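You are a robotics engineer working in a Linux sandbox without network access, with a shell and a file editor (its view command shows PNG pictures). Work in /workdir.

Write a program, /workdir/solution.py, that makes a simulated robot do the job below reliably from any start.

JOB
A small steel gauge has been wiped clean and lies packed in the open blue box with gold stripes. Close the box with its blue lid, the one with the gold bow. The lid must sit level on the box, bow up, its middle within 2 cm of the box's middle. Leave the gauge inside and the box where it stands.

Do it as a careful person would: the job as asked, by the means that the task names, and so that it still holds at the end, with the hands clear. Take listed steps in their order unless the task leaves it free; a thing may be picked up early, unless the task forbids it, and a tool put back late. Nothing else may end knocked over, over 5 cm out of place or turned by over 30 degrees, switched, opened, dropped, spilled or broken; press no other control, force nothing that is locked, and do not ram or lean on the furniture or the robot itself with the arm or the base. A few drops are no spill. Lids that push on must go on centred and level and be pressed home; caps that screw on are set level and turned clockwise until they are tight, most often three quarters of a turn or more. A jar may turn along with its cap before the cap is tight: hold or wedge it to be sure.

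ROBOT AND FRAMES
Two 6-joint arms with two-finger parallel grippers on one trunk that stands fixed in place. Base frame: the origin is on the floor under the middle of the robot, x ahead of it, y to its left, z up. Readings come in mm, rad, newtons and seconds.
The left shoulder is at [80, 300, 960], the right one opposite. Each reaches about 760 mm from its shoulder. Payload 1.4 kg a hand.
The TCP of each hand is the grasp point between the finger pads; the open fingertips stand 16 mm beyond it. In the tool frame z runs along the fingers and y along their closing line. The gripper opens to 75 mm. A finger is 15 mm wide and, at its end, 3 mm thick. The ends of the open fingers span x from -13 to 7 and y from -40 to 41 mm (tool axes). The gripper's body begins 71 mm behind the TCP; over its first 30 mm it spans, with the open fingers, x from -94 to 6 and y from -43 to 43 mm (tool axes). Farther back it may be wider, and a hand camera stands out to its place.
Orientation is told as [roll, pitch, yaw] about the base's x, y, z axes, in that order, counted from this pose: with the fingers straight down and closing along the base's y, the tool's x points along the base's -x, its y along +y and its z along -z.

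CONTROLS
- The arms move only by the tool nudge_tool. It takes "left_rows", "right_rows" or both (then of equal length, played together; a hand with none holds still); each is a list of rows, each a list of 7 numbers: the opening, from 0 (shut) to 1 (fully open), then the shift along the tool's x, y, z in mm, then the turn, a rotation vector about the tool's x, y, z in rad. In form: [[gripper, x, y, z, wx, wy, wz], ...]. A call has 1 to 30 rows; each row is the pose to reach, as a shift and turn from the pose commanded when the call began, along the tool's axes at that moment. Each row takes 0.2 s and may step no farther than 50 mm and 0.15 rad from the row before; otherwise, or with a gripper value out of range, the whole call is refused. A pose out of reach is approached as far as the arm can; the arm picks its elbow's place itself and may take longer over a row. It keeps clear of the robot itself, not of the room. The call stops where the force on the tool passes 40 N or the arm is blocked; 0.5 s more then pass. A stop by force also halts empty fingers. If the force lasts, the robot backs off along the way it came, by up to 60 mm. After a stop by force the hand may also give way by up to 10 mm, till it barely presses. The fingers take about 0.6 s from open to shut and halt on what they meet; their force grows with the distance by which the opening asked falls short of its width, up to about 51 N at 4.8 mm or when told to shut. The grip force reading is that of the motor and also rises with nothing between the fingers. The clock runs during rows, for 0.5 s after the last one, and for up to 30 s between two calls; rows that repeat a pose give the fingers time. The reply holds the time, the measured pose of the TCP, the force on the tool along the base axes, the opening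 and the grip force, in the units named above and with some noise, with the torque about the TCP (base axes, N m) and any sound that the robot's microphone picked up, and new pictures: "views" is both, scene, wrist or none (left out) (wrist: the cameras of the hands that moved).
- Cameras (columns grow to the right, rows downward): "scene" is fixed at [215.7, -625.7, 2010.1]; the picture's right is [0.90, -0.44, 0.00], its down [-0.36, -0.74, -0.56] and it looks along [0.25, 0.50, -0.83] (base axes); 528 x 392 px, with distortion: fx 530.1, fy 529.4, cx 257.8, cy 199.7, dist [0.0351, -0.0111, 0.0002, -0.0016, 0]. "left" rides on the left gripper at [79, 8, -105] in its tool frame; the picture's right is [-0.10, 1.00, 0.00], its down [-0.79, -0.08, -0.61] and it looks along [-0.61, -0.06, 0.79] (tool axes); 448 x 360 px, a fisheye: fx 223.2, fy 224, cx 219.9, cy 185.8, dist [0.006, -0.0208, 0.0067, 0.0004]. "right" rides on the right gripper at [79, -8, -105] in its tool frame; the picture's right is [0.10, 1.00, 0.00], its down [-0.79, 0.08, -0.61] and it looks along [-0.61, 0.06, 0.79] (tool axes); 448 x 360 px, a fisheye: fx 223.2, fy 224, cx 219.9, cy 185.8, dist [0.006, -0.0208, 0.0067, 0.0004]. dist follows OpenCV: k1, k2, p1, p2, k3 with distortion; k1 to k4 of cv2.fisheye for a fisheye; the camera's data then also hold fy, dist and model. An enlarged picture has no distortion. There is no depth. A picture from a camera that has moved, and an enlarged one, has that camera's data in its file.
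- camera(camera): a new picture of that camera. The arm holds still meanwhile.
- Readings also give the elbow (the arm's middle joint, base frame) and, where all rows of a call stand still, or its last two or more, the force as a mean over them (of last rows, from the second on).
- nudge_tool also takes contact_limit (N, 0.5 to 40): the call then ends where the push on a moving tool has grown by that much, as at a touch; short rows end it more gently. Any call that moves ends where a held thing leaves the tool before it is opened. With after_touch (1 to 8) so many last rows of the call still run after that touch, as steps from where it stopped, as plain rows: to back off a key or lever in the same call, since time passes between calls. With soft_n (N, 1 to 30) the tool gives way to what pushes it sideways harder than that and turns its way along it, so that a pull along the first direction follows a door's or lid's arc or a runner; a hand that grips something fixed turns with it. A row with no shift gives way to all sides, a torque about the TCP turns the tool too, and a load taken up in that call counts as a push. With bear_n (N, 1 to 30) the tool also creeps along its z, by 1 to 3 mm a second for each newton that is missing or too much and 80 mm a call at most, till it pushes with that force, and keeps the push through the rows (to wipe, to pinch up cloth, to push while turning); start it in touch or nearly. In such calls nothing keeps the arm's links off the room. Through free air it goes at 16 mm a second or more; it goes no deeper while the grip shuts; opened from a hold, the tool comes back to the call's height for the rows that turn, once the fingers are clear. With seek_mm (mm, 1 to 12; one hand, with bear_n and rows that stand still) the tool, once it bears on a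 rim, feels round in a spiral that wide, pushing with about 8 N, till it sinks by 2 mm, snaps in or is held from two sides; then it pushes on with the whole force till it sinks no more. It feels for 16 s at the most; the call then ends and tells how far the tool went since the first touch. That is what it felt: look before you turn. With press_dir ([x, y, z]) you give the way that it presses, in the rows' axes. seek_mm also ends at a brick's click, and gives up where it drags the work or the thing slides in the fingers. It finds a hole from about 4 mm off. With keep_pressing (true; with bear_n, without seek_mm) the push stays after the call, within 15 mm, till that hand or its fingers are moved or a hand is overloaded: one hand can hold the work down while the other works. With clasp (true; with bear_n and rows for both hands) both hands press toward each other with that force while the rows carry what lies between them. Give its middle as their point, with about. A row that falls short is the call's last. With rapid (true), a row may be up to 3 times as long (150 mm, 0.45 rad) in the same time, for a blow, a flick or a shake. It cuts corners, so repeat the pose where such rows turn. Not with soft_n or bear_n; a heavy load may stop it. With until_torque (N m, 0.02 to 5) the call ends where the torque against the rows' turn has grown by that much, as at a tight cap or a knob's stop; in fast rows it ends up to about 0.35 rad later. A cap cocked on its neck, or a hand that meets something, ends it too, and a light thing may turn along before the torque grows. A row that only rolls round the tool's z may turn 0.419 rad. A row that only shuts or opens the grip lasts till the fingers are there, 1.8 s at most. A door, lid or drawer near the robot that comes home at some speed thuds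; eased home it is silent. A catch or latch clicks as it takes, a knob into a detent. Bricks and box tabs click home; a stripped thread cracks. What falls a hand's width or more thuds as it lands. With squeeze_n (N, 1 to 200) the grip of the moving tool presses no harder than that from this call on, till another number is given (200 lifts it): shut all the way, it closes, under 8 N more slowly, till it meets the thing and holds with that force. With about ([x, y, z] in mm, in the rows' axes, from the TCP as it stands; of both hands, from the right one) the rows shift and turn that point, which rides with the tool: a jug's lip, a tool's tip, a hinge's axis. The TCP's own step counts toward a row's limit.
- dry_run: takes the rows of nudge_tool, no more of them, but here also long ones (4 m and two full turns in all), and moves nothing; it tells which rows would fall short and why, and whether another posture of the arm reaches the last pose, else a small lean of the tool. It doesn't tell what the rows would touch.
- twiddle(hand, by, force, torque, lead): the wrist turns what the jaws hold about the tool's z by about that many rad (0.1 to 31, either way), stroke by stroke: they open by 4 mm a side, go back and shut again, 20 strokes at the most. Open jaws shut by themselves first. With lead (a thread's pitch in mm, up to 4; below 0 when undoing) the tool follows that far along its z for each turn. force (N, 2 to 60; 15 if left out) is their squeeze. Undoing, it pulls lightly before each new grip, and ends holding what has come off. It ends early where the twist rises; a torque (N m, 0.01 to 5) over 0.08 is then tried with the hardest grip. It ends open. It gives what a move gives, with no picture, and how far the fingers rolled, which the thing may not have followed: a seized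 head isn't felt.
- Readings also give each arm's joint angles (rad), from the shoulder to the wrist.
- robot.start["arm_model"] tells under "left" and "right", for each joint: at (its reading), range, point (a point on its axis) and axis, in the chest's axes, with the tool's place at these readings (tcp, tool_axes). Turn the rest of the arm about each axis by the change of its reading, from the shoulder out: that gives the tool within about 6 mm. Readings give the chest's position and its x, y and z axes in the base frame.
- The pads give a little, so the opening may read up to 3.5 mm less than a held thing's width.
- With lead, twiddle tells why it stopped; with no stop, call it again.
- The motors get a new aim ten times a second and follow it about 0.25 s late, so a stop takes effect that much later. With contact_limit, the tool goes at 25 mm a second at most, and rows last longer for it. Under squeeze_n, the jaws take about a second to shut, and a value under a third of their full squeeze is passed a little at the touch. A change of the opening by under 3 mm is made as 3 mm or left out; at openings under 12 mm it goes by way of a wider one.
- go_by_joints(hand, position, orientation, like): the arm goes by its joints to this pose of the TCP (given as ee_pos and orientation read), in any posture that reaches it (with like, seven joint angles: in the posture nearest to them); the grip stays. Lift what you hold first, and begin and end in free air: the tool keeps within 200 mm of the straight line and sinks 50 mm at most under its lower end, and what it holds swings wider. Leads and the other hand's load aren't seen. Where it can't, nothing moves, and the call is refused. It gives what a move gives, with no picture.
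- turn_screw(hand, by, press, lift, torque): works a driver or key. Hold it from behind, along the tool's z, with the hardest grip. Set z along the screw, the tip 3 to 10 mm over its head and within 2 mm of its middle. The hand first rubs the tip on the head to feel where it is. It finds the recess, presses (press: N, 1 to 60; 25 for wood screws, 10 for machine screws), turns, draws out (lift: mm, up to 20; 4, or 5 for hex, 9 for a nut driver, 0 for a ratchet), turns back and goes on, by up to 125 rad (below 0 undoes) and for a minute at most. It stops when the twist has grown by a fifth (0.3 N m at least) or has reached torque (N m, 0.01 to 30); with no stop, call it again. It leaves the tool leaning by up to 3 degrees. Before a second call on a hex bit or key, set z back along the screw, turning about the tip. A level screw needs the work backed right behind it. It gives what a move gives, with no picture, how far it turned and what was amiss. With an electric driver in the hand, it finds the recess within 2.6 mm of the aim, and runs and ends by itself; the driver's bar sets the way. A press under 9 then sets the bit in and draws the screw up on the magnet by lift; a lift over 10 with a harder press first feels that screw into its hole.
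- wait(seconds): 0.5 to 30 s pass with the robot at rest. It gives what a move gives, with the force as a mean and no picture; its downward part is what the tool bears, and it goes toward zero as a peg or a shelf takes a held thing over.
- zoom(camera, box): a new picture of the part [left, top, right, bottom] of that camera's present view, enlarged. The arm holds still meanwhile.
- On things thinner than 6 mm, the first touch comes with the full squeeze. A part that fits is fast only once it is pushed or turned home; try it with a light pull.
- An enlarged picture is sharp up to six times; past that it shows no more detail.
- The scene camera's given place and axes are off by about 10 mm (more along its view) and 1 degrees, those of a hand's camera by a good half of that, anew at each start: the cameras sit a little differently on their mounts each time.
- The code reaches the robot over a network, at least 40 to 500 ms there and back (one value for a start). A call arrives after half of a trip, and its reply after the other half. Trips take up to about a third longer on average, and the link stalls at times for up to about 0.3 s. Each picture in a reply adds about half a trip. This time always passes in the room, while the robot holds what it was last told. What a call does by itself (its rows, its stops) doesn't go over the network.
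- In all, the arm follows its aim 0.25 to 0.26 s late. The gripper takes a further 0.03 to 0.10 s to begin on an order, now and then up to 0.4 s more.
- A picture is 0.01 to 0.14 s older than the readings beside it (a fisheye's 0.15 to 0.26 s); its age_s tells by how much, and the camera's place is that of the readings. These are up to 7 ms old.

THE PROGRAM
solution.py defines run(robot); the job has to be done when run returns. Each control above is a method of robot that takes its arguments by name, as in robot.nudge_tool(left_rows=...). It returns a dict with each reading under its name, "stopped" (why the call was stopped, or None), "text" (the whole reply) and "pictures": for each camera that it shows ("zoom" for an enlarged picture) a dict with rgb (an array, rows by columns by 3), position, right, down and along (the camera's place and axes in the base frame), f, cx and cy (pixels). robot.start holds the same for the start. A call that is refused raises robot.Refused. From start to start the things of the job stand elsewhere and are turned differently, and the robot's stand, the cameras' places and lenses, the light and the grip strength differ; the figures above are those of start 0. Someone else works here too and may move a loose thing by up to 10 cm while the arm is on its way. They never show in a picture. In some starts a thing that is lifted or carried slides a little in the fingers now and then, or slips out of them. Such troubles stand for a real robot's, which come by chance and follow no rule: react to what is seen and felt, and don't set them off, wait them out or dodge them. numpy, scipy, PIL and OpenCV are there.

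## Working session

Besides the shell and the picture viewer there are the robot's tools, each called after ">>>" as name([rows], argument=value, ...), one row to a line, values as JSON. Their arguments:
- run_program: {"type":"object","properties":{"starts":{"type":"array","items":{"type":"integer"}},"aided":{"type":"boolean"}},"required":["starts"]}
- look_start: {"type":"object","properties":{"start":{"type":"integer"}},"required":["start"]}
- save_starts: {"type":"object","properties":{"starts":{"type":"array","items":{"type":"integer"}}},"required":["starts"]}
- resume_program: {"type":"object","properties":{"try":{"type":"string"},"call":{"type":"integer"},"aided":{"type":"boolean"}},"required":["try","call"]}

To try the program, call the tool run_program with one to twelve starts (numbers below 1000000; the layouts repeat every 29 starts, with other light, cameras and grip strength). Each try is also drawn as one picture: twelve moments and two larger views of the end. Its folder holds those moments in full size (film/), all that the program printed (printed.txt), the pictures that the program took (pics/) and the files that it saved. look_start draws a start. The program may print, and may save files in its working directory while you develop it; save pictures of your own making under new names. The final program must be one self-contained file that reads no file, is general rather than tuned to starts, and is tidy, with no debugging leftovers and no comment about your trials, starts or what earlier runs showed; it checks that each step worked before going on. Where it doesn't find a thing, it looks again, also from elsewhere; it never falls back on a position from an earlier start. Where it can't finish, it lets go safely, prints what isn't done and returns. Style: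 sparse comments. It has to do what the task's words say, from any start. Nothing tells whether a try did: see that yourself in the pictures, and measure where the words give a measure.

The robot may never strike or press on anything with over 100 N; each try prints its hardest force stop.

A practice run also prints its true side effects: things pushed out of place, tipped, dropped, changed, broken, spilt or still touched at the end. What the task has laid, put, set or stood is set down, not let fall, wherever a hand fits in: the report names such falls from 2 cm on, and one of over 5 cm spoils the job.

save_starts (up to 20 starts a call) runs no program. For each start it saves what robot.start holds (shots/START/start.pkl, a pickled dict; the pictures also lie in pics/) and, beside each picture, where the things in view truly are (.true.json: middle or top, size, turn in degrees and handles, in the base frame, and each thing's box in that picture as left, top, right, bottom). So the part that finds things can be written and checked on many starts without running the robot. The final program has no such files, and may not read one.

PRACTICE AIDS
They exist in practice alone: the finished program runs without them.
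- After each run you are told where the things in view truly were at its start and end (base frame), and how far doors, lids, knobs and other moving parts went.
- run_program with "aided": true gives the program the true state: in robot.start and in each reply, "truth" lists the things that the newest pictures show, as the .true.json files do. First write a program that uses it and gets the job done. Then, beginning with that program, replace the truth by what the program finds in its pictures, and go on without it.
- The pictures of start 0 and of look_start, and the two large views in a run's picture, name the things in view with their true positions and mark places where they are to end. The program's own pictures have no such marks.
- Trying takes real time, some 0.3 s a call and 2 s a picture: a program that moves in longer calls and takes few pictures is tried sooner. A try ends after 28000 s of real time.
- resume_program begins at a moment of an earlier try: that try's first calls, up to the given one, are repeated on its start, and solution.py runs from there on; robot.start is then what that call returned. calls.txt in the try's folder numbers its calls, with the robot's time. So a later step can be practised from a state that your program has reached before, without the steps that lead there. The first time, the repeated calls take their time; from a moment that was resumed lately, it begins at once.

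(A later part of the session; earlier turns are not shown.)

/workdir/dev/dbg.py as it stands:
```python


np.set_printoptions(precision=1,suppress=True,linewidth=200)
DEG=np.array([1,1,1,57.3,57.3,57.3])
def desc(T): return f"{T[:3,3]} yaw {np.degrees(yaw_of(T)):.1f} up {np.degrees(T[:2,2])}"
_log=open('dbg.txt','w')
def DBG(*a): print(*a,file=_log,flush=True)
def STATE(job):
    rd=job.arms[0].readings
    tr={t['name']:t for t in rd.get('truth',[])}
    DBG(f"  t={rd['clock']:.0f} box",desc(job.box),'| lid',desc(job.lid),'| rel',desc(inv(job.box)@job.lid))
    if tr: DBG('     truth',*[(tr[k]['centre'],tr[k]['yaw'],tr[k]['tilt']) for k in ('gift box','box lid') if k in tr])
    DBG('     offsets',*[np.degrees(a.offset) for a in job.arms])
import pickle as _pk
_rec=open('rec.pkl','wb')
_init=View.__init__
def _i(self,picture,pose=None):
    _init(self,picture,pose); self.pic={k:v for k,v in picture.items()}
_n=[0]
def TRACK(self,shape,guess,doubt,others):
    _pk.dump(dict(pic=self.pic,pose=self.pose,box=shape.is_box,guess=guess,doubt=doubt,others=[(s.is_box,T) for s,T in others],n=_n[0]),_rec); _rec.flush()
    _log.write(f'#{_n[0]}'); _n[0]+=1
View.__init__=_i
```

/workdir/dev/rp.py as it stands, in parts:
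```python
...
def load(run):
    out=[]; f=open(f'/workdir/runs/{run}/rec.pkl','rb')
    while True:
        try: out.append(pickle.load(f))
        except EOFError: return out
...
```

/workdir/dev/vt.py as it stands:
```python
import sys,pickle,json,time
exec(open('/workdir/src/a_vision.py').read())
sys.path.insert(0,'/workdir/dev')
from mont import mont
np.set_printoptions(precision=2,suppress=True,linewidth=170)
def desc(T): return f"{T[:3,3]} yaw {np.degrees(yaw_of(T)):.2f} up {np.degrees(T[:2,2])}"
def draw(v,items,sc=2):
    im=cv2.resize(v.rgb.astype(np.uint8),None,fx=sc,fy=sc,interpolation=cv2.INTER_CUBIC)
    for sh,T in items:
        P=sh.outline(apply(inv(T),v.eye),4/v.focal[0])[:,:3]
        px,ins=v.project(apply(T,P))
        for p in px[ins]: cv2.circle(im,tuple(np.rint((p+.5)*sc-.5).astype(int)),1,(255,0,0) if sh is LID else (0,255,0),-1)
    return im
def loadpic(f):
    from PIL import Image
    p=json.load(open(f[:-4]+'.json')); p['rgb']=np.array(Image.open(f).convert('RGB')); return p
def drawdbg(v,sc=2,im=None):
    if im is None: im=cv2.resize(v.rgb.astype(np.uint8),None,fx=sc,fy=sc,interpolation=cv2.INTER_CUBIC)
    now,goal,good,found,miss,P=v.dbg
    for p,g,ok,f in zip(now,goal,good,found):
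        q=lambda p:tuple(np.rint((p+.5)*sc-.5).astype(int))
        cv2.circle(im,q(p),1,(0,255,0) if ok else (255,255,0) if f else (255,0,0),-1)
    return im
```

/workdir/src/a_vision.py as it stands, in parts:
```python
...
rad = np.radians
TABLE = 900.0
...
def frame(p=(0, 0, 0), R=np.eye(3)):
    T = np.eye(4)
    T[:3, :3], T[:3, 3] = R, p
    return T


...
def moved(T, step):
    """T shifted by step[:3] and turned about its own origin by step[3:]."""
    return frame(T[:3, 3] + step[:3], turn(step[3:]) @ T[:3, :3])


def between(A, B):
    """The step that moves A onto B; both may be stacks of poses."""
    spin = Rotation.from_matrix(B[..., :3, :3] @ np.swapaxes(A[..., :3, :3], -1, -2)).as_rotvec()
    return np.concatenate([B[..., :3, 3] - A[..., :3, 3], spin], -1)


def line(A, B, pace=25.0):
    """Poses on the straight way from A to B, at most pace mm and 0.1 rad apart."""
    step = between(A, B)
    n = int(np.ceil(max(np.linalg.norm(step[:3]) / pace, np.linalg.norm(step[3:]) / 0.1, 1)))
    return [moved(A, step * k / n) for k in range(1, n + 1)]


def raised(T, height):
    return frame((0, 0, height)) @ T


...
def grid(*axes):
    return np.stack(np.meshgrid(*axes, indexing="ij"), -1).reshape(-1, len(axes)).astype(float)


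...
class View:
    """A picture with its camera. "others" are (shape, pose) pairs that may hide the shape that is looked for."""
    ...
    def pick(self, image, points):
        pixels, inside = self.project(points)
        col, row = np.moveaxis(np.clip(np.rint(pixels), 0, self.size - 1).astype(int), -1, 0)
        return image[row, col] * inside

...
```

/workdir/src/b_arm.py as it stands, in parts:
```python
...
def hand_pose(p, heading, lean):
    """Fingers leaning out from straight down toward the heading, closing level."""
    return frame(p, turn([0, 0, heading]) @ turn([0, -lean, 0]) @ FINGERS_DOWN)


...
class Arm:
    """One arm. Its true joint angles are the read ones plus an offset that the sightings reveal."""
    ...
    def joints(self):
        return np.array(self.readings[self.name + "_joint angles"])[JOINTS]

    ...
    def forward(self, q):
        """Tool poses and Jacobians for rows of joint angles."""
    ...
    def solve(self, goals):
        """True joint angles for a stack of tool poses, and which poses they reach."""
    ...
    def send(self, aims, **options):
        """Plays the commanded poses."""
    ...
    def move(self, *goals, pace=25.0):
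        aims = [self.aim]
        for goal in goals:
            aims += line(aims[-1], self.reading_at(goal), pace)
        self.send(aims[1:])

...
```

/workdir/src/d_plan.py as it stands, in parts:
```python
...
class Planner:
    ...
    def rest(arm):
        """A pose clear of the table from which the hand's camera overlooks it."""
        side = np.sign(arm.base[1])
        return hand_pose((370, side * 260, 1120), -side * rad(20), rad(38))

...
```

View /workdir/runs/013_start13/film.png

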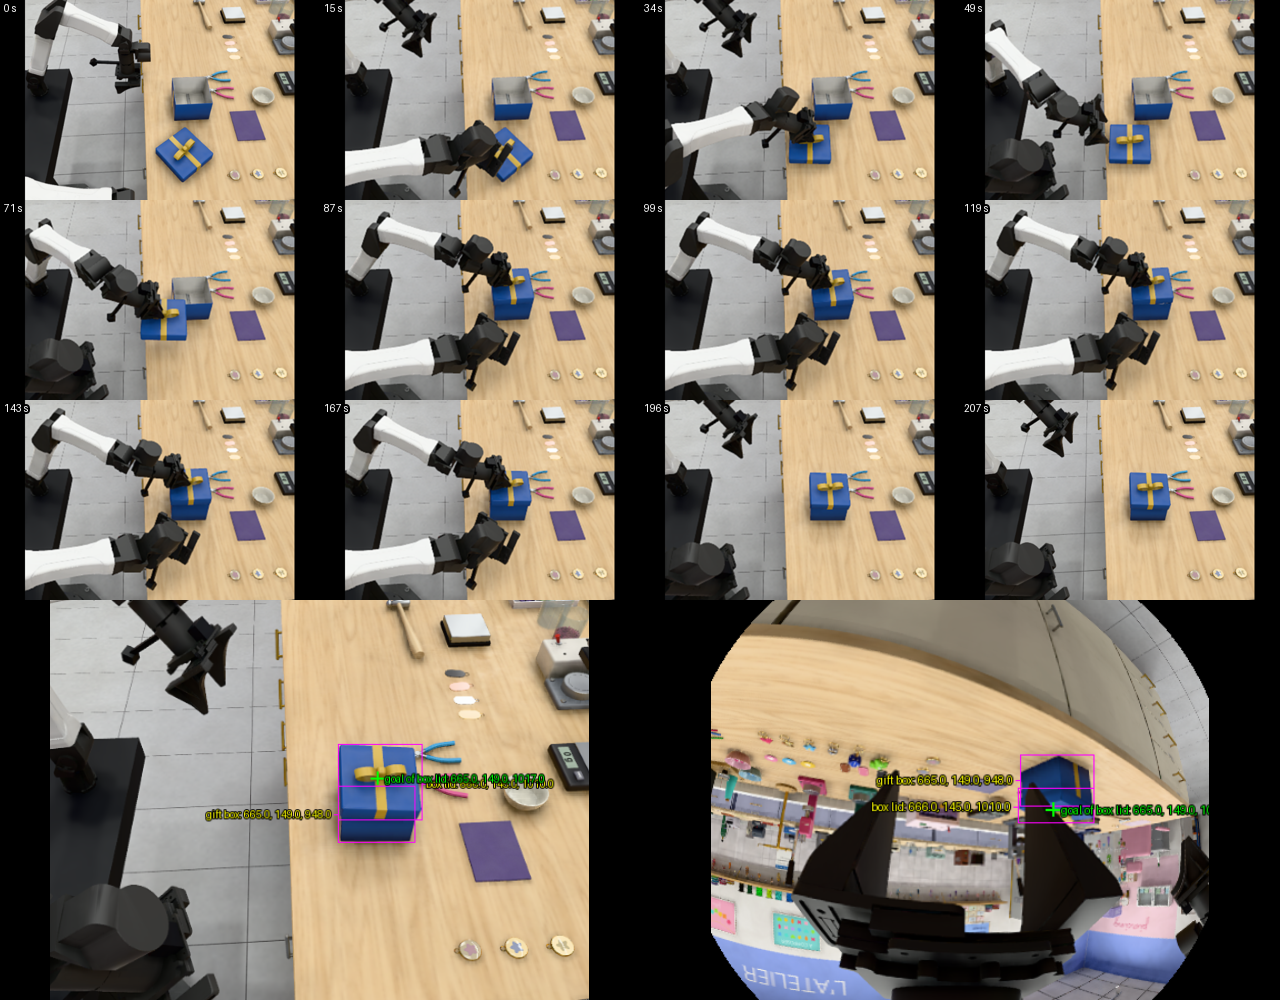

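```bash
cd /workdir; cat dev/fr.py; ls runs/007_start34 runs/008_start34; sed -n '/^def run/,/^np.set_print/p' runs/008_start34/solution.py; head -c 5000 runs/008_start34/dbg.txt; head -c 1500 runs/008_start34/printed.txt
```

```text
import sys;exec(open('/workdir/dev/vt.py').read())
np.set_printoptions(precision=1)
log=pickle.load(open(sys.argv[1]+'/log.pkl','rb'))
q0=log[2][2]
for aim,pose,qa,qm,qj,t,F in log[2:]:
    print(f'{t:5.1f}',aim[:3,3]-[600,150,1080],pose[:3,3]-[600,150,1080],'qm',(qm-q0)*1e3,'lag',(qa-qm)*1e3)
runs/007_start34:
calls.txt
film
film.png
log.pkl
pics
printed.txt
solution.py

runs/008_start34:
calls.txt
film
film.png
log.pkl
pics
printed.txt
solution.py
def run(robot):
    rd=dict(robot.start); a=Arm(robot,'left',rd); log=[]
    def go(T,**k):
        a.go(T,**k); log.append((a.aim,a.pose,a.solve(a.aim,a.joints),a.solve(a.pose,a.joints),a.joints,rd['clock'],rd['left_force']))
    go(frame([0,0,110])@a.aim)
    go(hand_pose([420,200,1090],0,rad(55)))
    P=hand_pose([600,150,1080],0,rad(55)); go(P)
    for i in range(2): go(P)
    for ax in (2,0,1):
        for d in [-2]*6+[2]*6:
            P=frame(d*np.eye(3)[ax])@P; go(P)
    for rep in range(3):
        q0=a.solve(P,a.joints)
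        a.send([a.forward(q0+s*np.array([.012,.012,.012,.02,.02,.02]))[0] for s in (1,-.8,.6,-.45,.3,-.2,.1,0)]); go(P)
        P=frame([1,1,-1])@P; go(P)
    pickle.dump(log,open('log.pkl','wb'))head: cannot open 'runs/008_start34/dbg.txt' for reading: No such file or directory
```

```bash
cd /workdir; python3 - <<'E'
import pickle,numpy as np
np.set_printoptions(precision=1,suppress=True,linewidth=200)
log=pickle.load(open('runs/008_start34/log.pkl','rb'))
q0=log[2][2]
for aim,pose,qa,qm,qj,t,F in log[2:]:
    print(f'{t:5.1f}',aim[:3,3]-[600,150,1080],pose[:3,3]-[600,150,1080],'qm',(qm-q0)*1e3,'lag',(qa-qm)*1e3)
E
```

```text
  6.8 [0. 0. 0.] [-0.9 -0.8  2.2] qm [  3.4 -15.5  24.5 -22.7   6.4   4.9] lag [ -3.4  15.5 -24.5  22.7  -6.4  -4.9]
  7.8 [0. 0. 0.] [-0.9 -0.8  2.4] qm [  3.4 -15.2  23.3 -21.7   6.4   4.9] lag [ -3.4  15.2 -23.3  21.7  -6.4  -4.9]
  8.9 [0. 0. 0.] [-0.8 -0.7  2.4] qm [  3.1 -14.9  22.9 -21.6   6.2   4.8] lag [ -3.1  14.9 -22.9  21.6  -6.2  -4.8]
 10.0 [ 0.  0. -2.] [-0.8 -0.8  2.5] qm [  3.3 -14.6  22.  -21.    6.3   4.9] lag [-3.3 11.8 -9.5 11.3 -6.3 -4.9]
 11.1 [ 0.  0. -4.] [-0.7 -0.9  2.5] qm [  3.4 -13.9  20.9 -20.6   6.4   5. ] lag [-3.4  8.5  3.8  1.3 -6.4 -5. ]
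 12.2 [ 0.  0. -6.] [-1.1 -0.9  0.3] qm [  4.2 -12.5  24.  -19.4   8.3   5.9] lag [-4.2  4.5 12.8 -9.4 -8.3 -5.9]
 13.4 [ 0.  0. -8.] [-1.  -1.  -2.2] qm [  4.2 -12.8  33.3 -26.3   8.1   5.9] lag [ -4.2   2.5  15.3 -11.9  -8.1  -5.9]
 14.6 [  0.   0. -10.] [-1.1 -0.7 -9. ] qm [  3.3  -9.9  48.9 -33.5   6.2   5.1] lag [ -3.3  -2.8  11.3 -14.1  -6.2  -5.1]
 15.7 [  0.   0. -12.] [ -0.4  -0.8 -10.1] qm [  3.1 -12.   59.4 -46.1   6.5   5. ] lag [ -3.1  -2.8  12.3 -10.8  -6.5  -5. ]
 16.8 [  0.   0. -10.] [ -0.6  -0.8 -10.6] qm [  3.8 -10.8  58.  -43.4   8.6   6.1] lag [-3.7 -1.9  2.2 -4.2 -8.6 -6.1]
 17.8 [ 0.  0. -8.] [-0.2 -1.  -6.6] qm [  3.4 -12.4  49.2 -40.7   7.1   6. ] lag [-3.4  2.  -0.5  2.5 -7.1 -6. ]
 18.9 [ 0.  0. -6.] [-0.7 -1.  -6.3] qm [  3.8 -12.   46.1 -35.7   7.3   5.7] lag [-3.8  4.  -9.1  6.8 -7.4 -5.7]
 19.9 [ 0.  0. -4.] [-1.  -0.6 -2.3] qm [  3.4 -13.7  35.1 -27.3   7.4   5.4] lag [ -3.4   8.2 -10.2   7.9  -7.5  -5.4]
 21.0 [ 0.  0. -2.] [-1.4 -0.5  0.8] qm [  3.8 -13.7  23.8 -17.9   8.8   6.3] lag [ -3.8  10.8 -11.1   8.   -8.9  -6.2]
 22.3 [0. 0. 0.] [-1.  -0.6  3.8] qm [  3.3 -11.5  10.3 -10.2   7.1   5. ] lag [ -3.3  11.3 -10.   10.   -7.1  -4.9]
 23.5 [-2.  0.  0.] [-1.1 -1.   4.3] qm [  4.2 -10.5   6.8  -7.4   7.8   5.5] lag [-2.7  0.9  8.   2.6 -6.6 -4.6]
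 24.5 [-4.  0.  0.] [-1.8 -1.5  2. ] qm [ 5.5 -8.1  7.4 -3.   8.1  6.1] lag [ -2.6 -11.2  22.   -6.6  -5.8  -4.3]
 25.6 [-6.  0.  0.] [-3.7 -0.3 -5.4] qm [ 4.1 -9.4 27.8 -4.4  6.2  5. ] lag [  0.3 -19.2  15.7  -9.7  -2.7  -2.3]
 26.7 [-8.  0.  0.] [-6.1 -0.5 -6.6] qm [  6.7 -16.9  41.2  -5.5   8.9   6. ] lag [ -0.7 -21.   16.2 -13.   -4.2  -2.4]
 27.8 [-10.   0.   0.] [-7.6  0.  -6.9] qm [  6.7 -25.1  54.9 -11.    9.    6.1] lag [  0.7 -21.9  16.2 -11.8  -3.   -1.5]
 28.9 [-12.   0.   0.] [-9.2  0.  -7.2] qm [  7.7 -30.8  63.3 -11.5   9.4   7.3] lag [  1.2 -25.3  21.2 -15.4  -2.2  -1.7]
 30.0 [-10.   0.   0.] [-9.9  0.4 -7.7] qm [  7.4 -36.5  74.6 -18.3   8.7   5.6] lag [  0.  -10.6  -3.5  -4.5  -2.8  -1. ]
 31.2 [-8.  0.  0.] [-8.9  0.2 -3.9] qm [  6.6 -36.6  65.  -17.5   6.8   5.6] lag [-0.7 -1.4 -7.5 -1.1 -2.  -2. ]
 32.3 [-6.  0.  0.] [-7.1  1.2  0.2] qm [  4.1 -36.5  55.8 -19.9   7.7   5. ] lag [  0.3   7.9 -12.2   5.7  -4.2  -2.3]
 33.4 [-4.  0.  0.] [-4.   0.3  3.7] qm [  3.2 -25.6  30.9 -14.8   5.8   4.9] lag [-0.3  6.3 -1.5  5.1 -3.5 -3.1]
 34.6 [-2.  0.  0.] [-2.3 -0.1  3.3] qm [  2.8 -17.4  20.  -12.2   5.4   4.6] lag [-1.3  7.6 -5.1  7.3 -4.3 -3.7]
 35.7 [0. 0. 0.] [-0.9 -0.7  3.3] qm [ 3.  -9.6  8.1 -8.1  5.6  4.8] lag [-3.   9.4 -7.9  8.  -5.7 -4.7]
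 36.7 [ 0. -2.  0.] [-0.4 -1.6  3.7] qm [ 4.7 -7.1  4.1 -8.2  7.4  5.2] lag [-0.6 10.7 -9.7 11.  -4.1 -2.6]
 37.8 [ 0. -4.  0.] [-0.1 -3.4  4. ] qm [ 8.  -2.2 -4.9 -3.8  9.2  6.6] lag [ 0.3  9.5 -6.8  9.6 -2.6 -1.5]
 39.0 [ 0. -6.  0.] [ 0.1 -4.2  3.6] qm [  9.4   3.3 -13.9   3.1  10.1   7.3] lag [ 3.   7.8 -3.8  5.6 -0.2  0.4]
 40.1 [ 0. -8.  0.] [ 0.1 -6.9  2.4] qm [ 14.    8.  -17.7   4.4  10.4   7.6] lag [ 2.6  7.1 -6.3  7.4  2.9  2.6]
 41.2 [  0. -10.   0.] [ 0.2 -8.3  3.2] qm [ 16.9  10.  -22.7   5.8  12.5   7.7] lag [ 3.8  9.  -7.5  9.1  4.1  5.1]
 42.3 [  0. -12.   0.] [  0.1 -10.3   3.5] qm [ 21.   13.9 -30.2  10.1  15.8  10.2] lag [ 3.7  9.1 -6.5  8.   4.   5.1]
 43.4 [  0. -10.   0.] [  0.3 -10.    3.9] qm [ 20.3  14.9 -33.4  12.1  15.2   9.8] lag [0.3 4.1 3.1 2.8 1.3 3.1]
 44.7 [ 0. -8.  0.] [ 0.7 -8.4  3.8] qm [ 17.1  14.1 -31.7  11.   14.3   9.1] lag [-0.6  0.9  7.8  0.8 -1.   1.2]
 45.8 [ 0. -6.  0.] [ 0.9 -7.7  4. ] qm [ 15.7  14.2 -32.7  11.7  13.8   9.3] lag [-3.3 -3.1 14.9 -3.  -3.8 -1.6]
 46.8 [ 0. -4.  0.] [ 0.5 -6.9  1.4] qm [ 15.3  15.4 -28.2  13.2  16.5  10. ] lag [-7.  -8.  16.6 -7.4 -9.8 -4.8]
 47.9 [ 0. -2.  0.] [ 0.9 -3.9 -1.2] qm [  9.   15.3 -21.5  11.9  12.1   7.9] lag [ -4.8 -11.7  15.8  -9.1  -8.7  -5.3]
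 49.0 [0. 0. 0.] [ 1.3 -1.1 -3.7] qm [  2.8  13.3 -10.7   6.3   7.4   5.2] lag [ -2.8 -13.4  10.9  -6.4  -7.3  -5.3]
 52.6 [0. 0. 0.] [ 0.   0.6 -1.7] qm [-0.2  6.1 -7.5  9.3  3.   0.3] lag [ 0.2 -6.1  7.5 -9.3 -3.  -0.3]
 53.6 [ 1.  1. -1.] [ 0.6  1.7 -1.7] qm [-2.5  5.  -4.3  5.1  2.3 -1. ] lag [-0.3 -3.4  6.1 -8.8 -4.6 -0.7]
 57.2 [ 1.  1. -1.] [ 1.5  0.2 -3. ] qm [-1.6  7.3 -1.7 -1.8 -1.7 -1.1] lag [-1.2 -5.7  3.4 -2.  -0.5 -0.7]
 58.3 [ 2.  2. -2.] [ 1.6  0.6 -3. ] qm [-2.5  7.1 -1.3 -2.1 -2.5 -1.6] lag [-3.  -3.8  4.6 -5.4 -2.  -1.8]
 62.0 [ 2.  2. -2.] [ 2.4  2.1 -3.4] qm [-6.2  7.7 -0.4 -4.3 -5.8 -5.7] lag [ 0.6 -4.4  3.8 -3.2  1.3  2.2]
 63.1 [ 3.  3. -3.] [ 2.9  3.1 -1.8] qm [-8.3  6.2 -1.7 -5.8 -6.3 -6.3] lag [-0.1 -1.2  6.7 -5.5 -0.4  1.1]
```

```bash
cd /workdir; cat > dev/x1.py <<'E'


def run(robot):
    import pickle
    rd = dict(robot.start); a = Arm(robot, 'left', rd); log = []
    rng = np.random.default_rng(1)
    a.move(raised(a.pose, 110), Planner.rest(a), pace=40)
    def shake(kind, aim):
        if kind == 'none': return []
        if kind == 'spiral':
            return [frame(4 * (1 - k / 12) * np.array([np.cos(k * np.pi / 2), np.sin(k * np.pi / 2), 0])) @ aim for k in range(13)]
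        q0 = a.solve([aim])[0][0]; base = a.forward([q0])[0][0]
        amp = np.array([.01, .015, .015, .02, .02, .02]) * (np.array([1, 1, -1, 1, 1, 1]) if kind == 'joint2' else 1)
        return [moved(aim, between(base, a.forward([q0 + s * amp])[0][0])) for s in (1, -.85, .7, -.55, .45, -.35, .25, -.15, 0)]
    for P in (hand_pose([660, 148, 1075], 0, rad(61)), hand_pose([600, 120, 1075], 0, rad(54))):
        a.move(P)
        for kind in ('none', 'spiral', 'joint', 'joint2'):
            for rep in range(4):
                a.send(line(a.aim, moved(a.aim, np.r_[rng.normal(0, 8, 2), 10, 0, 0, 0]), 8))
                errs = []
                for it in range(4):
                    aim = moved(a.aim, (0.85 if kind == 'none' else 1) * between(a.pose, P))
                    a.send(line(a.aim, aim, 8) + shake(kind, aim))
                    errs.append(between(P, a.pose))
                for d in (8, 6, 6):
                    a.send(line(a.aim, raised(a.aim, -d), 3)); errs.append(between(P, a.pose))
                log.append((P[0, 3], kind, np.array(errs), a.joints[2]))
                a.send(line(a.aim, raised(a.aim, 20), 8))
    pickle.dump(log, open('log.pkl', 'wb'))
E
cat src/a_vision.py src/b_arm.py src/c_world.py src/d_plan.py dev/x1.py dev/dbg.py > solution.py
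```

```text
(no output)
```

>>> run_program(starts=[13,24], aided=true)

```text
start 13: the program ran to its end; ended at 580 s after 291 calls; force stops 0; side effects: none; picture: runs/014_start13/film.png
truly, at the start (base frame, mm): box lid middle [629.0, -59.0, 926.0], turned -144.0 degrees; gift box middle [676.0, 150.0, 948.0], turned 90.0 degrees; lobe gauge middle [665.0, 150.0, 907.0], turned 90.0 degrees; resin pendant middle [786.0, -140.0, 902.0], turned 90.0 degrees; composing table bead cupboard door middle [524.0, 325.0, 485.0], turned to 0.0 degrees (shut 0.0, open 105.0); round-nose pliers middle [800.0, 310.0, 905.0], turned -175.0 degrees; round-nose pliers moving handle middle [822.0, 285.0, 905.0], turned to 5.0 degrees (shut 0.0, open 30.0); composing table cord cupboard door middle [524.0, -225.0, 485.0], turned to 0.0 degrees (shut 0.0, open 105.0); flat-nose pliers moving handle middle [814.0, 200.0, 905.0], turned to 5.0 degrees (shut 0.0, open 30.0); flat-nose pliers middle [804.0, 228.0, 905.0], turned 170.0 degrees; dice keyring middle [826.0, -322.0, 909.0], turned 83.0 degrees
truly, at the end (base frame, mm): box lid middle [629.0, -59.0, 926.0], turned -144.0 degrees; gift box middle [676.0, 150.0, 948.0], turned 90.0 degrees; lobe gauge middle [665.0, 150.0, 907.0], turned 90.0 degrees; flat-nose pliers moving handle middle [814.0, 200.0, 905.0], turned to 5.0 degrees (shut 0.0, open 30.0); flat-nose pliers middle [804.0, 228.0, 905.0], turned 170.0 degrees; round-nose pliers moving handle middle [822.0, 285.0, 905.0], turned to 5.0 degrees (shut 0.0, open 30.0); bead mat middle [876.0, 50.0, 902.0], turned 90.0 degrees; round-nose pliers middle [800.0, 310.0, 905.0], turned -175.0 degrees; resin pendant middle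 [786.0, -140.0, 902.0], turned 90.0 degrees; resin pendant middle [861.0, -140.0, 902.0], turned 90.0 degrees; weighing dish middle [966.0, 170.0, 914.0], turned 90.0 degrees; composing table cord cupboard door middle [524.0, -225.0, 485.0], turned to 0.0 degrees (shut 0.0, open 105.0); dice keyring middle [826.0, -322.0, 909.0], turned 83.0 degrees
truly, parts that move: composing table bead cupboard door turns from 0 (shut) to 105 (open) degrees: 0 at the start, 0 to 0 on the way, 0 at the end; round-nose pliers moving handle turns from 0 (shut) to 30 (open) degrees: 5 at the start, 5 to 5 on the way, 5 at the end; composing table cord cupboard door turns from 0 (shut) to 105 (open) degrees: 0 at the start, 0 to 0 on the way, 0 at the end; flat-nose pliers moving handle turns from 0 (shut) to 30 (open) degrees: 5 at the start, 5 to 5 on the way, 5 at the end; bead scale tare key slides from 0 (shut) to 3 (open) mm: -0 at the start, -0 to -0 on the way, -0 at the end

start 24: the program ran to its end; ended at 547 s after 291 calls; force stops 0; side effects: none; picture: runs/014_start24/film.png
truly, at the start (base frame, mm): box lid middle [644.0, 35.0, 926.0], turned 92.0 degrees; gift box middle [633.0, 200.0, 948.0], turned 90.0 degrees; lobe gauge middle [622.0, 200.0, 907.0], turned 90.0 degrees; flat-nose pliers moving handle middle [771.0, 250.0, 905.0], turned to 5.0 degrees (shut 0.0, open 30.0); flat-nose pliers middle [761.0, 278.0, 905.0], turned 170.0 degrees; round-nose pliers moving handle middle [779.0, 335.0, 905.0], turned to 5.0 degrees (shut 0.0, open 30.0); round-nose pliers middle [757.0, 360.0, 905.0], turned -175.0 degrees; swivel clasp middle [779.0, -334.0, 903.0], turned 84.0 degrees; dice keyring middle [776.0, -272.0, 909.0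], turned 83.0 degrees; resin pendant middle [743.0, -90.0, 902.0], turned 90.0 degrees; flower charm middle [779.0, -396.0, 904.0], turned 89.0 degrees; resin bear keyring middle [782.0, -210.0, 915.0], turned 83.0 degrees; composing table bead cupboard door middle [474.0, 375.0, 485.0], turned to 0.0 degrees (shut 0.0, open 105.0); composing table cord cupboard door middle [474.0, -175.0, 485.0], turned to 0.0 degrees (shut 0.0, open 105.0); star charm middle [779.0, -458.0, 904.0], turned 99.0 degrees
truly, at the end (base frame, mm): box lid middle [644.0, 35.0, 926.0], turned 92.0 degrees; gift box middle [633.0, 200.0, 948.0], turned 90.0 degrees; lobe gauge middle [622.0, 200.0, 907.0], turned 90.0 degrees; flat-nose pliers moving handle middle [771.0, 250.0, 905.0], turned to 5.0 degrees (shut 0.0, open 30.0); flat-nose pliers middle [761.0, 278.0, 905.0], turned 170.0 degrees; bead mat middle [833.0, 100.0, 902.0], turned 90.0 degrees; resin pendant middle [743.0, -90.0, 902.0], turned 90.0 degrees; round-nose pliers moving handle middle [779.0, 335.0, 905.0], turned to 5.0 degrees (shut 0.0, open 30.0); round-nose pliers middle [757.0, 360.0, 905.0], turned -175.0 degrees; resin pendant middle [818.0, -90.0, 902.0], turned 90.0 degrees; weighing dish middle [923.0, 220.0, 914.0], turned 90.0 degrees; swivel clasp middle [779.0, -334.0, 903.0], turned 84.0 degrees; dice keyring middle [776.0, -272.0, 909.0], turned 83.0 degrees; resin pendant middle [893.0, -90.0, 902.0], turned 90.0 degrees; flower charm middle [779.0, -396.0, 904.0], turned 89.0 degrees; resin bear keyring middle [782.0, -210.0, 915.0], turned 83.0 degrees
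truly, parts that move: flat-nose pliers moving handle turns from 0 (shut) to 30 (open) degrees: 5 at the start, 5 to 5 on the way, 5 at the end; round-nose pliers moving handle turns from 0 (shut) to 30 (open) degrees: 5 at the start, 5 to 5 on the way, 5 at the end; composing table bead cupboard door turns from 0 (shut) to 105 (open) degrees: 0 at the start, 0 to 0 on the way, 0 at the end; composing table cord cupboard door turns from 0 (shut) to 105 (open) degrees: 0 at the start, 0 to 0 on the way, 0 at the end; bead scale tare key slides from 0 (shut) to 3 (open) mm: -0 at the start, -0 to -0 on the way, -0 at the end
```

```bash
cd /workdir; python3 - <<'E'
import pickle,numpy as np,collections
np.set_printoptions(precision=1,suppress=True,linewidth=200)
for r in ('014_start13','014_start24'):
    log=pickle.load(open(f'runs/{r}/log.pkl','rb'))
    g=collections.defaultdict(list)
    for x,k,e,q in log: g[x,k].append(e); qq=q
    for (x,k),e in g.items():
        e=np.array(e)
        print(r[4:],x,f'{k:7s}','rms after it2-4',np.sqrt((e[:,1:4,:3]**2).mean((0,1))),'desc x',*[e[:,i,0] for i in (4,5)],'y',e[:,5,1],'z',*[e[:,i,2] for i in (4,5)], 'yaw',np.degrees(np.abs(e[:,5,5]).max()).round(1))
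E
```

```text
start13 660.0 none    rms after it2-4 [1.  0.5 3.2] desc x [ 1.  -0.7 -1.   1.2] [ 2.  -0.5 -1.2  2.3] y [-1.3  0.1  0.5 -0. ] z [-14.7  -9.2  -8.3 -21.6] [-22.2 -14.2 -12.7 -26.8] yaw 0.3
start13 660.0 spiral  rms after it2-4 [0.3 0.5 3.5] desc x [0.1 0.7 0.  0.5] [ 0.5  0.3  0.2 -0.1] y [-0.9  0.4 -0.3  0.3] z [-15.  -19.7 -11.7 -17.5] [-21.4 -24.5 -18.3 -22.4] yaw 0.2
start13 660.0 joint   rms after it2-4 [0.9 1.  5.3] desc x [ 0.7 -0.1  2.   1.6] [0.1 1.5 1.5 1.6] y [ 0.8 -0.6 -0.1  0.1] z [-16.5 -13.4 -18.6 -13.4] [-22.5 -21.6 -29.  -21.5] yaw 0.2
start13 660.0 joint2  rms after it2-4 [0.7 0.6 2.2] desc x [-0.1  0.3 -0.2  0.4] [0.9 0.4 0.3 0.9] y [-1.1  1.  -0.2 -0.5] z [-16.7 -10.6 -12.7 -10.4] [-24.1 -18.8 -21.3 -16.3] yaw 0.3
start13 600.0 none    rms after it2-4 [1.1 0.7 4. ] desc x [ 1.2 -0.4  0.8  1.2] [ 1.8 -0.2  0.5  1.3] y [-2.7  0.  -0.2  0.7] z [-10.2  -3.1 -10.2 -18.1] [-20.7  -9.4 -16.  -21.4] yaw 0.1
start13 600.0 spiral  rms after it2-4 [0.5 0.9 3.9] desc x [ 0.9  0.4 -1.1  0.7] [1.9 0.9 0.2 0.2] y [0.2 1.3 0.2 0.9] z [-11.7  -8.3 -16.3 -14.6] [-19.7 -19.7 -21.8 -20.6] yaw 0.2
start13 600.0 joint   rms after it2-4 [1.  0.9 3.5] desc x [0.5 2.1 0.2 1.5] [0.9 1.  1.2 1.8] y [-0.6  0.4  0.1  0.2] z [ -9.  -18.6 -10.3 -12.1] [-21.9 -24.8 -16.4 -18.7] yaw 0.3
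start13 600.0 joint2  rms after it2-4 [0.4 0.7 1.6] desc x [-0.1  0.  -0.3  0.4] [ 0.8 -0.8  0.9  0.6] y [-0.7 -0.3 -0.6 -1. ] z [-13.6 -16.4 -12.6 -14.1] [-18.8 -21.1 -19.5 -19.8] yaw 0.2
start24 660.0 none    rms after it2-4 [0.9 0.8 4. ] desc x [-0.6 -0.3 -0.1  1.3] [-0.4 -0.9 -0.2  1.3] y [-1.4  0.2 -0.9 -1. ] z [-10.9  -6.9 -11.6 -21.4] [-16.9 -12.6 -15.1 -26.9] yaw 0.2
start24 660.0 spiral  rms after it2-4 [0.5 0.5 3.5] desc x [0.4 1.  0.7 0.2] [0.2 1.2 0.7 0.8] y [-0.4 -0.4  0.1 -0.5] z [-12.4 -15.  -14.3 -12.2] [-17.3 -22.2 -19.  -20.4] yaw 0.2
start24 660.0 joint   rms after it2-4 [0.6 0.5 3.9] desc x [ 0.7 -0.9  1.8 -0.6] [ 1.7  0.   1.7 -0.5] y [-1.2 -0.8 -0.5  0.5] z [-15.4 -11.6 -10.9 -16.2] [-25.8 -19.9 -18.9 -20.9] yaw 0.3
start24 660.0 joint2  rms after it2-4 [0.6 0.7 4.6] desc x [1.1 0.5 0.9 0.4] [1.4 0.3 0.9 0.5] y [ 0.2  0.1 -1.1  0.5] z [-16.1 -19.  -10.1 -17. ] [-23.9 -24.9 -18.5 -23.4] yaw 0.2
start24 600.0 none    rms after it2-4 [0.6 0.9 3.3] desc x [ 0.  -0.6 -0.5  0.6] [ 1.  -0.7 -1.1  0.6] y [-1.3  1.   0.  -0.2] z [-12.1  -9.1  -5.1 -17.2] [-23.  -12.8 -10.2 -21.1] yaw 0.1
start24 600.0 spiral  rms after it2-4 [0.4 0.7 2.7] desc x [ 0.8  0.1 -0.2  0.4] [ 0.7  0.7 -0.3  0.6] y [-0.8  0.2  0.  -0.2] z [-13.3 -12.   -9.  -16. ] [-20.8 -19.2 -17.4 -19.1] yaw 0.3
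start24 600.0 joint   rms after it2-4 [0.6 0.8 3.5] desc x [0.  0.  0.1 1. ] [0.1 0.4 1.2 0.6] y [ 0.2  0.2 -0.1 -1. ] z [ -9.2 -18.  -11.7 -13.5] [-14.2 -22.5 -16.9 -21.3] yaw 0.2
start24 600.0 joint2  rms after it2-4 [0.3 0.8 2.9] desc x [ 0.4  1.1 -0.1  0.1] [ 0.4  1.7 -0.1  0.4] y [-0.4  0.3  0.6  0.3] z [-14.3 -14.9 -10.5 -12.5] [-23.6 -21.3 -17.1 -17.9] yaw 0.3
```

```bash
cd /workdir; cat dev/base.py; cat dev/p1.py; cat > dev/e1.py <<'E'
exec(open('/workdir/dev/base.py').read())
import json,pickle
for i in range(40):
    st=pickle.load(open(f'/workdir/shots/{i}/start.pkl','rb'))
    import glob
    tr=json.load(open(glob.glob(f'/workdir/shots/{i}/pics/*scene*.true.json')[0]))
    tr=tr if isinstance(tr,list) else tr['things']
    d={t['name']:t for t in tr}
    v=View(st['pictures']['scene'])
    xs=np.arange(350,700,5)
    w=v.pick(v.warm,grid(xs,np.arange(-300,300,10),[TABLE])).reshape(len(xs),-1).mean(1)
    door=[t['centre'][0] for n,t in d.items() if 'door' in n and 'centre' in t]
    print(i,xs[np.argmax(w>0.4)],door[:1],'max',w.max().round(2),'floor',w[:10].max().round(2),d['gift box']['centre'],d['box lid']['centre'])
E
cd dev; python3 e1.py
```

```text
import numpy as np, cv2, pickle
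from scipy.spatial.transform import Rotation as Rot
np.set_printoptions(precision=2,suppress=True,linewidth=160)
R0=np.diag([-1.,1,-1])
rad=np.radians
def tool(az,t):
    return Rot.from_euler('ZY',[az,-t]).as_matrix()@R0
class Bot:
    def __init__(s,robot):
        s.r=robot; s.last=robot.start; s.grip={'left':1.,'right':1.}; s.log=[]; s.truth={}
        s.note(robot.start)
    def note(s,rep):
        s.last={**s.last,**rep}; s.log.append(s.last)
        for t in rep.get('truth',[]): s.truth[t['name']]=t
        return rep
    def pose(s,h):
        return np.array(s.last[h+'_ee_pos']),Rot.from_euler('xyz',s.last[h+'_orientation']).as_matrix()@R0
    def shift(s,h,dp,dR=np.eye(3),grip=None,step=30,turn=.1,hold=0,**kw):
        p,R=s.pose(h)
        if grip is not None: s.grip[h]=grip
        d=R.T@np.asarray(dp,float); w=R.T@Rot.from_matrix(dR).as_rotvec()
        n=int(min(30-hold,max(1,np.ceil(np.linalg.norm(d)/step),np.ceil(np.linalg.norm(w)/turn))))
        rows=[[s.grip[h],*(d*k/n),*(w*k/n)] for k in list(range(1,n+1))+[n]*hold]
        rep=s.note(s.r.nudge_tool(**{h+'_rows':[[float(x) for x in r] for r in rows]},**kw))
        if rep['stopped']: print('STOP',rep['stopped'])
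        return rep
    def move(s,h,p,R,n=1,**kw):
        for i in range(n):
            p0,Q=s.pose(h)
            s.shift(h,p-p0,R@Q.T,**kw)
            p0,Q=s.pose(h)
            print(' move',h,'t',s.last['clock'],'err',p0-p,np.degrees(Rot.from_matrix(Q@R.T).as_rotvec()),'F',s.last[h+'_force'],'g',s.last[h+'_grip_width'],s.last[h+'_finger_force'])
    def cam(s,c):
        return s.note(s.r.camera(camera=c))
    def save(s):
        pickle.dump(s.log,open('log.pkl','wb'))
    def tl(s):
        t=s.truth['box lid'];b=s.truth['gift box'];print('   lid',t['centre'],t['yaw'],t['tilt'],'box',b['centre'],b['yaw'],b['tilt'])
import pickle,json,time,types
for f in ('src/a_vision','src/b_arm','src/c_world','src/d_plan','dev/dbg'): exec(open(f'/workdir/{f}.py').read())
def pd(p): 
    if p is None: return None
    return f"{p.arm.name[0]} c={p.cost:.2f} lean={np.degrees(np.arccos(-p.grasp[2,2])):.0f} x={p.grasp[0,3]:.0f} skew={np.degrees(p.skew):.0f}"
for i in range(29):
    s=pickle.load(open(f'shots/{i}/start.pkl','rb')); r=types.SimpleNamespace(start=s)
    d={x['name']:x for x in json.load(open(f'shots/{i}/pics/000_scene.true.json'))['things']}
    arms=[Arm(r,n,dict(s)) for n in ('left','right')]; w=World(r,arms)
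    w.pose[BOX]=upright(*d['gift box']['centre'][:2],997,0); w.pose[LID]=lid=upright(*d['box lid']['centre'][:2],900,rad(d['box lid']['yaw']))
    P=Planner(w,arms); t0=time.time()
    c=P.closing(lid); st=P.staging(lid)
    print(i,'direct',pd(c),'| stage',(pd(st[0]),st[1][:2,3],round(np.degrees(yaw_of(st[1]))),pd(P.closing(st[1]))) if st else None,'watch',P.watch()[:2,3]-w.pose[BOX][:2,3],f'{time.time()-t0:.1f}s')
print(P.cost(arms[0],[P.rest(arms[0])]))Traceback (most recent call last):
  File "/workdir/dev/e1.py", line 9, in <module>
    v=View(st['pictures']['scene'])
      ^^^^
NameError: name 'View' is not defined
```

```bash
cd /workdir; cat > dev/lib.py <<'E'
import pickle,json,time,types,os
os.chdir('/workdir')
for f in ('src/a_vision','src/b_arm','src/c_world','src/d_plan','src/e_job','dev/dbg'): exec(open(f'/workdir/{f}.py').read())
def shot(i):
    s=pickle.load(open(f'shots/{i}/start.pkl','rb'))
    return s,{x['name']:x for x in json.load(open(f'shots/{i}/pics/000_scene.true.json'))['things']}
E
cat > dev/e1.py <<'E'
exec(open('/workdir/dev/lib.py').read())
for i in range(0,40):
    st,d=shot(i)
    v=View(st['pictures']['scene'])
    xs=np.arange(350,700,5)
    w=v.pick(v.warm,grid(xs,np.arange(-300,300,10),[TABLE])).reshape(len(xs),-1).mean(1)
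    door=[t['centre'][0] for n,t in d.items() if 'door' in n and 'centre' in t]
    print(i,xs[np.argmax(w>0.4)],door[:1],'max',round(float(w.max()),2),'floor',round(float(w[:10].max()),2),d['gift box']['centre'][:2],d['box lid']['centre'][:2],d['box lid']['yaw'])
E
python3 dev/e1.py
```

```text
0 465 [474.0] max 0.83 floor 0.07 [624.0, 150.0] [612.0, -82.0] -82.0
1 480 [474.0] max 0.84 floor 0.14 [513.0, 150.0] [522.0, -143.0] -168.0
2 445 [474.0] max 0.79 floor 0.23 [615.0, 150.0] [535.0, -168.0] 168.0
3 445 [474.0] max 0.85 floor 0.0 [610.0, 200.0] [550.0, -87.0] -73.0
4 440 [474.0] max 0.92 floor 0.08 [575.0, 200.0] [557.0, -78.0] -94.0
5 505 [524.0] max 0.79 floor 0.09 [622.0, 150.0] [598.0, -8.0] 0.0
6 440 [474.0] max 0.74 floor 0.19 [555.0, 150.0] [549.0, -118.0] -29.0
7 480 [474.0] max 1.0 floor 0.03 [644.0, 150.0] [608.0, -155.0] -59.0
8 440 [474.0] max 0.8 floor 0.04 [594.0, 150.0] [534.0, -144.0] -179.0
9 510 [474.0] max 0.96 floor 0.33 [503.0, 150.0] [507.0, -136.0] 1.0
10 510 [524.0] max 0.61 floor 0.02 [648.0, 100.0] [593.0, -109.0] 21.0
11 430 [474.0] max 1.0 floor 0.17 [553.0, 200.0] [526.0, -5.0] 28.0
12 440 [474.0] max 0.96 floor 0.25 [549.0, 100.0] [528.0, -163.0] 171.0
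13 505 [524.0] max 0.78 floor 0.0 [676.0, 150.0] [629.0, -59.0] -144.0
14 515 [524.0] max 0.77 floor 0.18 [598.0, 200.0] [576.0, -24.0] 58.0
15 440 [474.0] max 0.73 floor 0.03 [527.0, 200.0] [530.0, 30.0] -176.0
16 450 [474.0] max 0.91 floor 0.12 [577.0, 200.0] [568.0, -37.0] 42.0
17 455 [474.0] max 0.73 floor 0.07 [613.0, 150.0] [548.0, -193.0] -165.0
18 460 [474.0] max 0.98 floor 0.33 [680.0, 238.0] [584.0, -55.0] -45.0
19 440 [474.0] max 0.82 floor 0.24 [562.0, 150.0] [509.0, -163.0] -169.0
20 350 [474.0] max 0.87 floor 0.45 [634.0, 100.0] [611.0, -238.0] -60.0
21 435 [474.0] max 0.78 floor 0.01 [586.0, 150.0] [585.0, -202.0] -24.0
22 505 [524.0] max 0.78 floor 0.06 [595.0, 200.0] [578.0, -154.0] -55.0
23 350 [474.0] max 0.82 floor 0.53 [541.0, 100.0] [612.0, -66.0] 6.0
24 445 [474.0] max 0.9 floor 0.22 [633.0, 200.0] [644.0, 35.0] 92.0
25 450 [474.0] max 0.85 floor 0.36 [616.0, 150.0] [595.0, -75.0] 148.0
26 450 [474.0] max 0.95 floor 0.0 [680.0, 184.0] [618.0, -96.0] 128.0
27 425 [474.0] max 0.97 floor 0.25 [550.0, 150.0] [536.0, -147.0] -88.0
28 440 [474.0] max 0.79 floor 0.22 [646.0, 150.0] [608.0, -136.0] -18.0
29 450 [474.0] max 0.52 floor 0.08 [624.0, 150.0] [612.0, -82.0] -82.0
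30 515 [474.0] max 0.72 floor 0.04 [513.0, 150.0] [522.0, -143.0] -168.0
31 480 [474.0] max 0.78 floor 0.25 [615.0, 150.0] [535.0, -168.0] 168.0
32 460 [474.0] max 0.79 floor 0.09 [610.0, 200.0] [550.0, -87.0] -73.0
33 440 [474.0] max 0.9 floor 0.0 [575.0, 200.0] [557.0, -78.0] -94.0
34 495 [524.0] max 0.75 floor 0.03 [622.0, 150.0] [598.0, -8.0] 0.0
35 425 [474.0] max 0.98 floor 0.26 [555.0, 150.0] [549.0, -118.0] -29.0
36 445 [474.0] max 0.52 floor 0.0 [644.0, 150.0] [608.0, -155.0] -59.0
37 465 [474.0] max 0.77 floor 0.01 [594.0, 150.0] [534.0, -144.0] -179.0
38 460 [474.0] max 0.93 floor 0.17 [503.0, 150.0] [507.0, -136.0] 1.0
39 495 [524.0] max 0.46 floor 0.04 [648.0, 100.0] [593.0, -109.0] 21.0
```

```bash
cd /workdir; for r in 013_start20 013_start7; do grep -E ' see | miss |^carry|^take|^survey|align|inspect' runs/$r/dbg.txt | sed -E 's/^#[0-9]+ +see (\w)\w+ (\w)\w+ [0-9.]+ ([0-9.-]+).*/\1\2:\3/; s/^#[0-9]+ +miss (\w)\w+ (\w)\w+.*/\1\2:--/; s/^ *see (\w)\w+ (\w)\w+ [0-9.]+ ([0-9.-]+).*/\1\2:\3/; s/^ *(carry|take|survey|align|inspect).*/|\1/' | tr '\n' ' '; echo; echo; done
```

```text
|survey sl:0.77 ll:0.86 rl:0.72 sb:0.71 lb:0.88 rb:0.78 |take rl:0.88 rl:0.82 rl:0.80 rl:0.86 rl:0.88 rl:0.83 |survey sl:0.76 ll:0.78 rl:0.77 sb:0.73 lb:0.88 rb:0.77 |take ll:0.89 ll:0.88 ll:0.94 ll:0.95 ll:0.97 ll:0.97 lb:0.91 rb:-- rl:0.71 sb:0.54 sl:0.57 |carry ll:0.92 lb:-- rb:0.88 rl:0.57 sb:0.55 sl:0.58 |carry ll:0.95 lb:-- rb:0.96 rl:0.77 sb:0.58 sl:0.57 |align ll:0.94 lb:0.87 rb:0.96 rl:0.74 sb:-- sl:0.63 |align ll:0.95 lb:0.73 rb:0.96 rl:0.80 sb:0.51 sl:0.63 |align ll:0.95 lb:0.90 rb:0.96 rl:0.81 sb:-- sl:0.57 sb:-- sl:0.67 lb:-- ll:0.88 rb:0.78 rl:0.75 |inspect |survey sl:0.67 ll:0.64 rl:-- sb:-- lb:0.83 rb:0.85 

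|survey sl:0.91 ll:0.88 rl:0.76 sb:0.76 lb:0.88 rb:0.77 |take rl:0.83 rl:0.81 rl:0.87 rl:0.94 rl:0.94 rl:0.95 |survey sl:0.82 ll:0.79 rl:0.83 sb:0.75 lb:0.87 rb:0.72 |take ll:0.88 ll:0.87 ll:0.92 ll:0.94 ll:0.94 ll:0.95 lb:0.87 rb:-- rl:0.76 sb:0.75 sl:0.76 |carry ll:0.90 lb:0.66 rb:0.89 rl:-- sb:0.76 sl:0.76 |carry ll:0.94 lb:0.69 rb:0.73 rl:0.66 sb:0.75 sl:0.71 |align ll:0.94 lb:0.83 rb:0.76 rl:0.77 sb:0.78 sl:0.74 |align ll:0.96 lb:0.81 rb:0.75 rl:0.78 sb:0.80 sl:0.75 |align ll:0.82 lb:0.90 rb:0.68 rl:0.80 sb:0.61 sl:0.72 ll:0.97 lb:0.88 rb:0.63 rl:0.77 sb:0.65 sl:0.74 |align ll:0.93 lb:0.83 rb:0.75 rl:0.79 sb:0.76 sl:0.75 |align ll:0.86 lb:0.87 rb:0.64 rl:0.82 sb:0.64 sl:0.72 sb:0.60 sl:0.84 lb:0.84 ll:0.89 rb:0.63 rl:0.84 |inspect |survey sl:0.81 ll:0.68 rl:-- sb:0.70 lb:0.77 rb:0.81 
```

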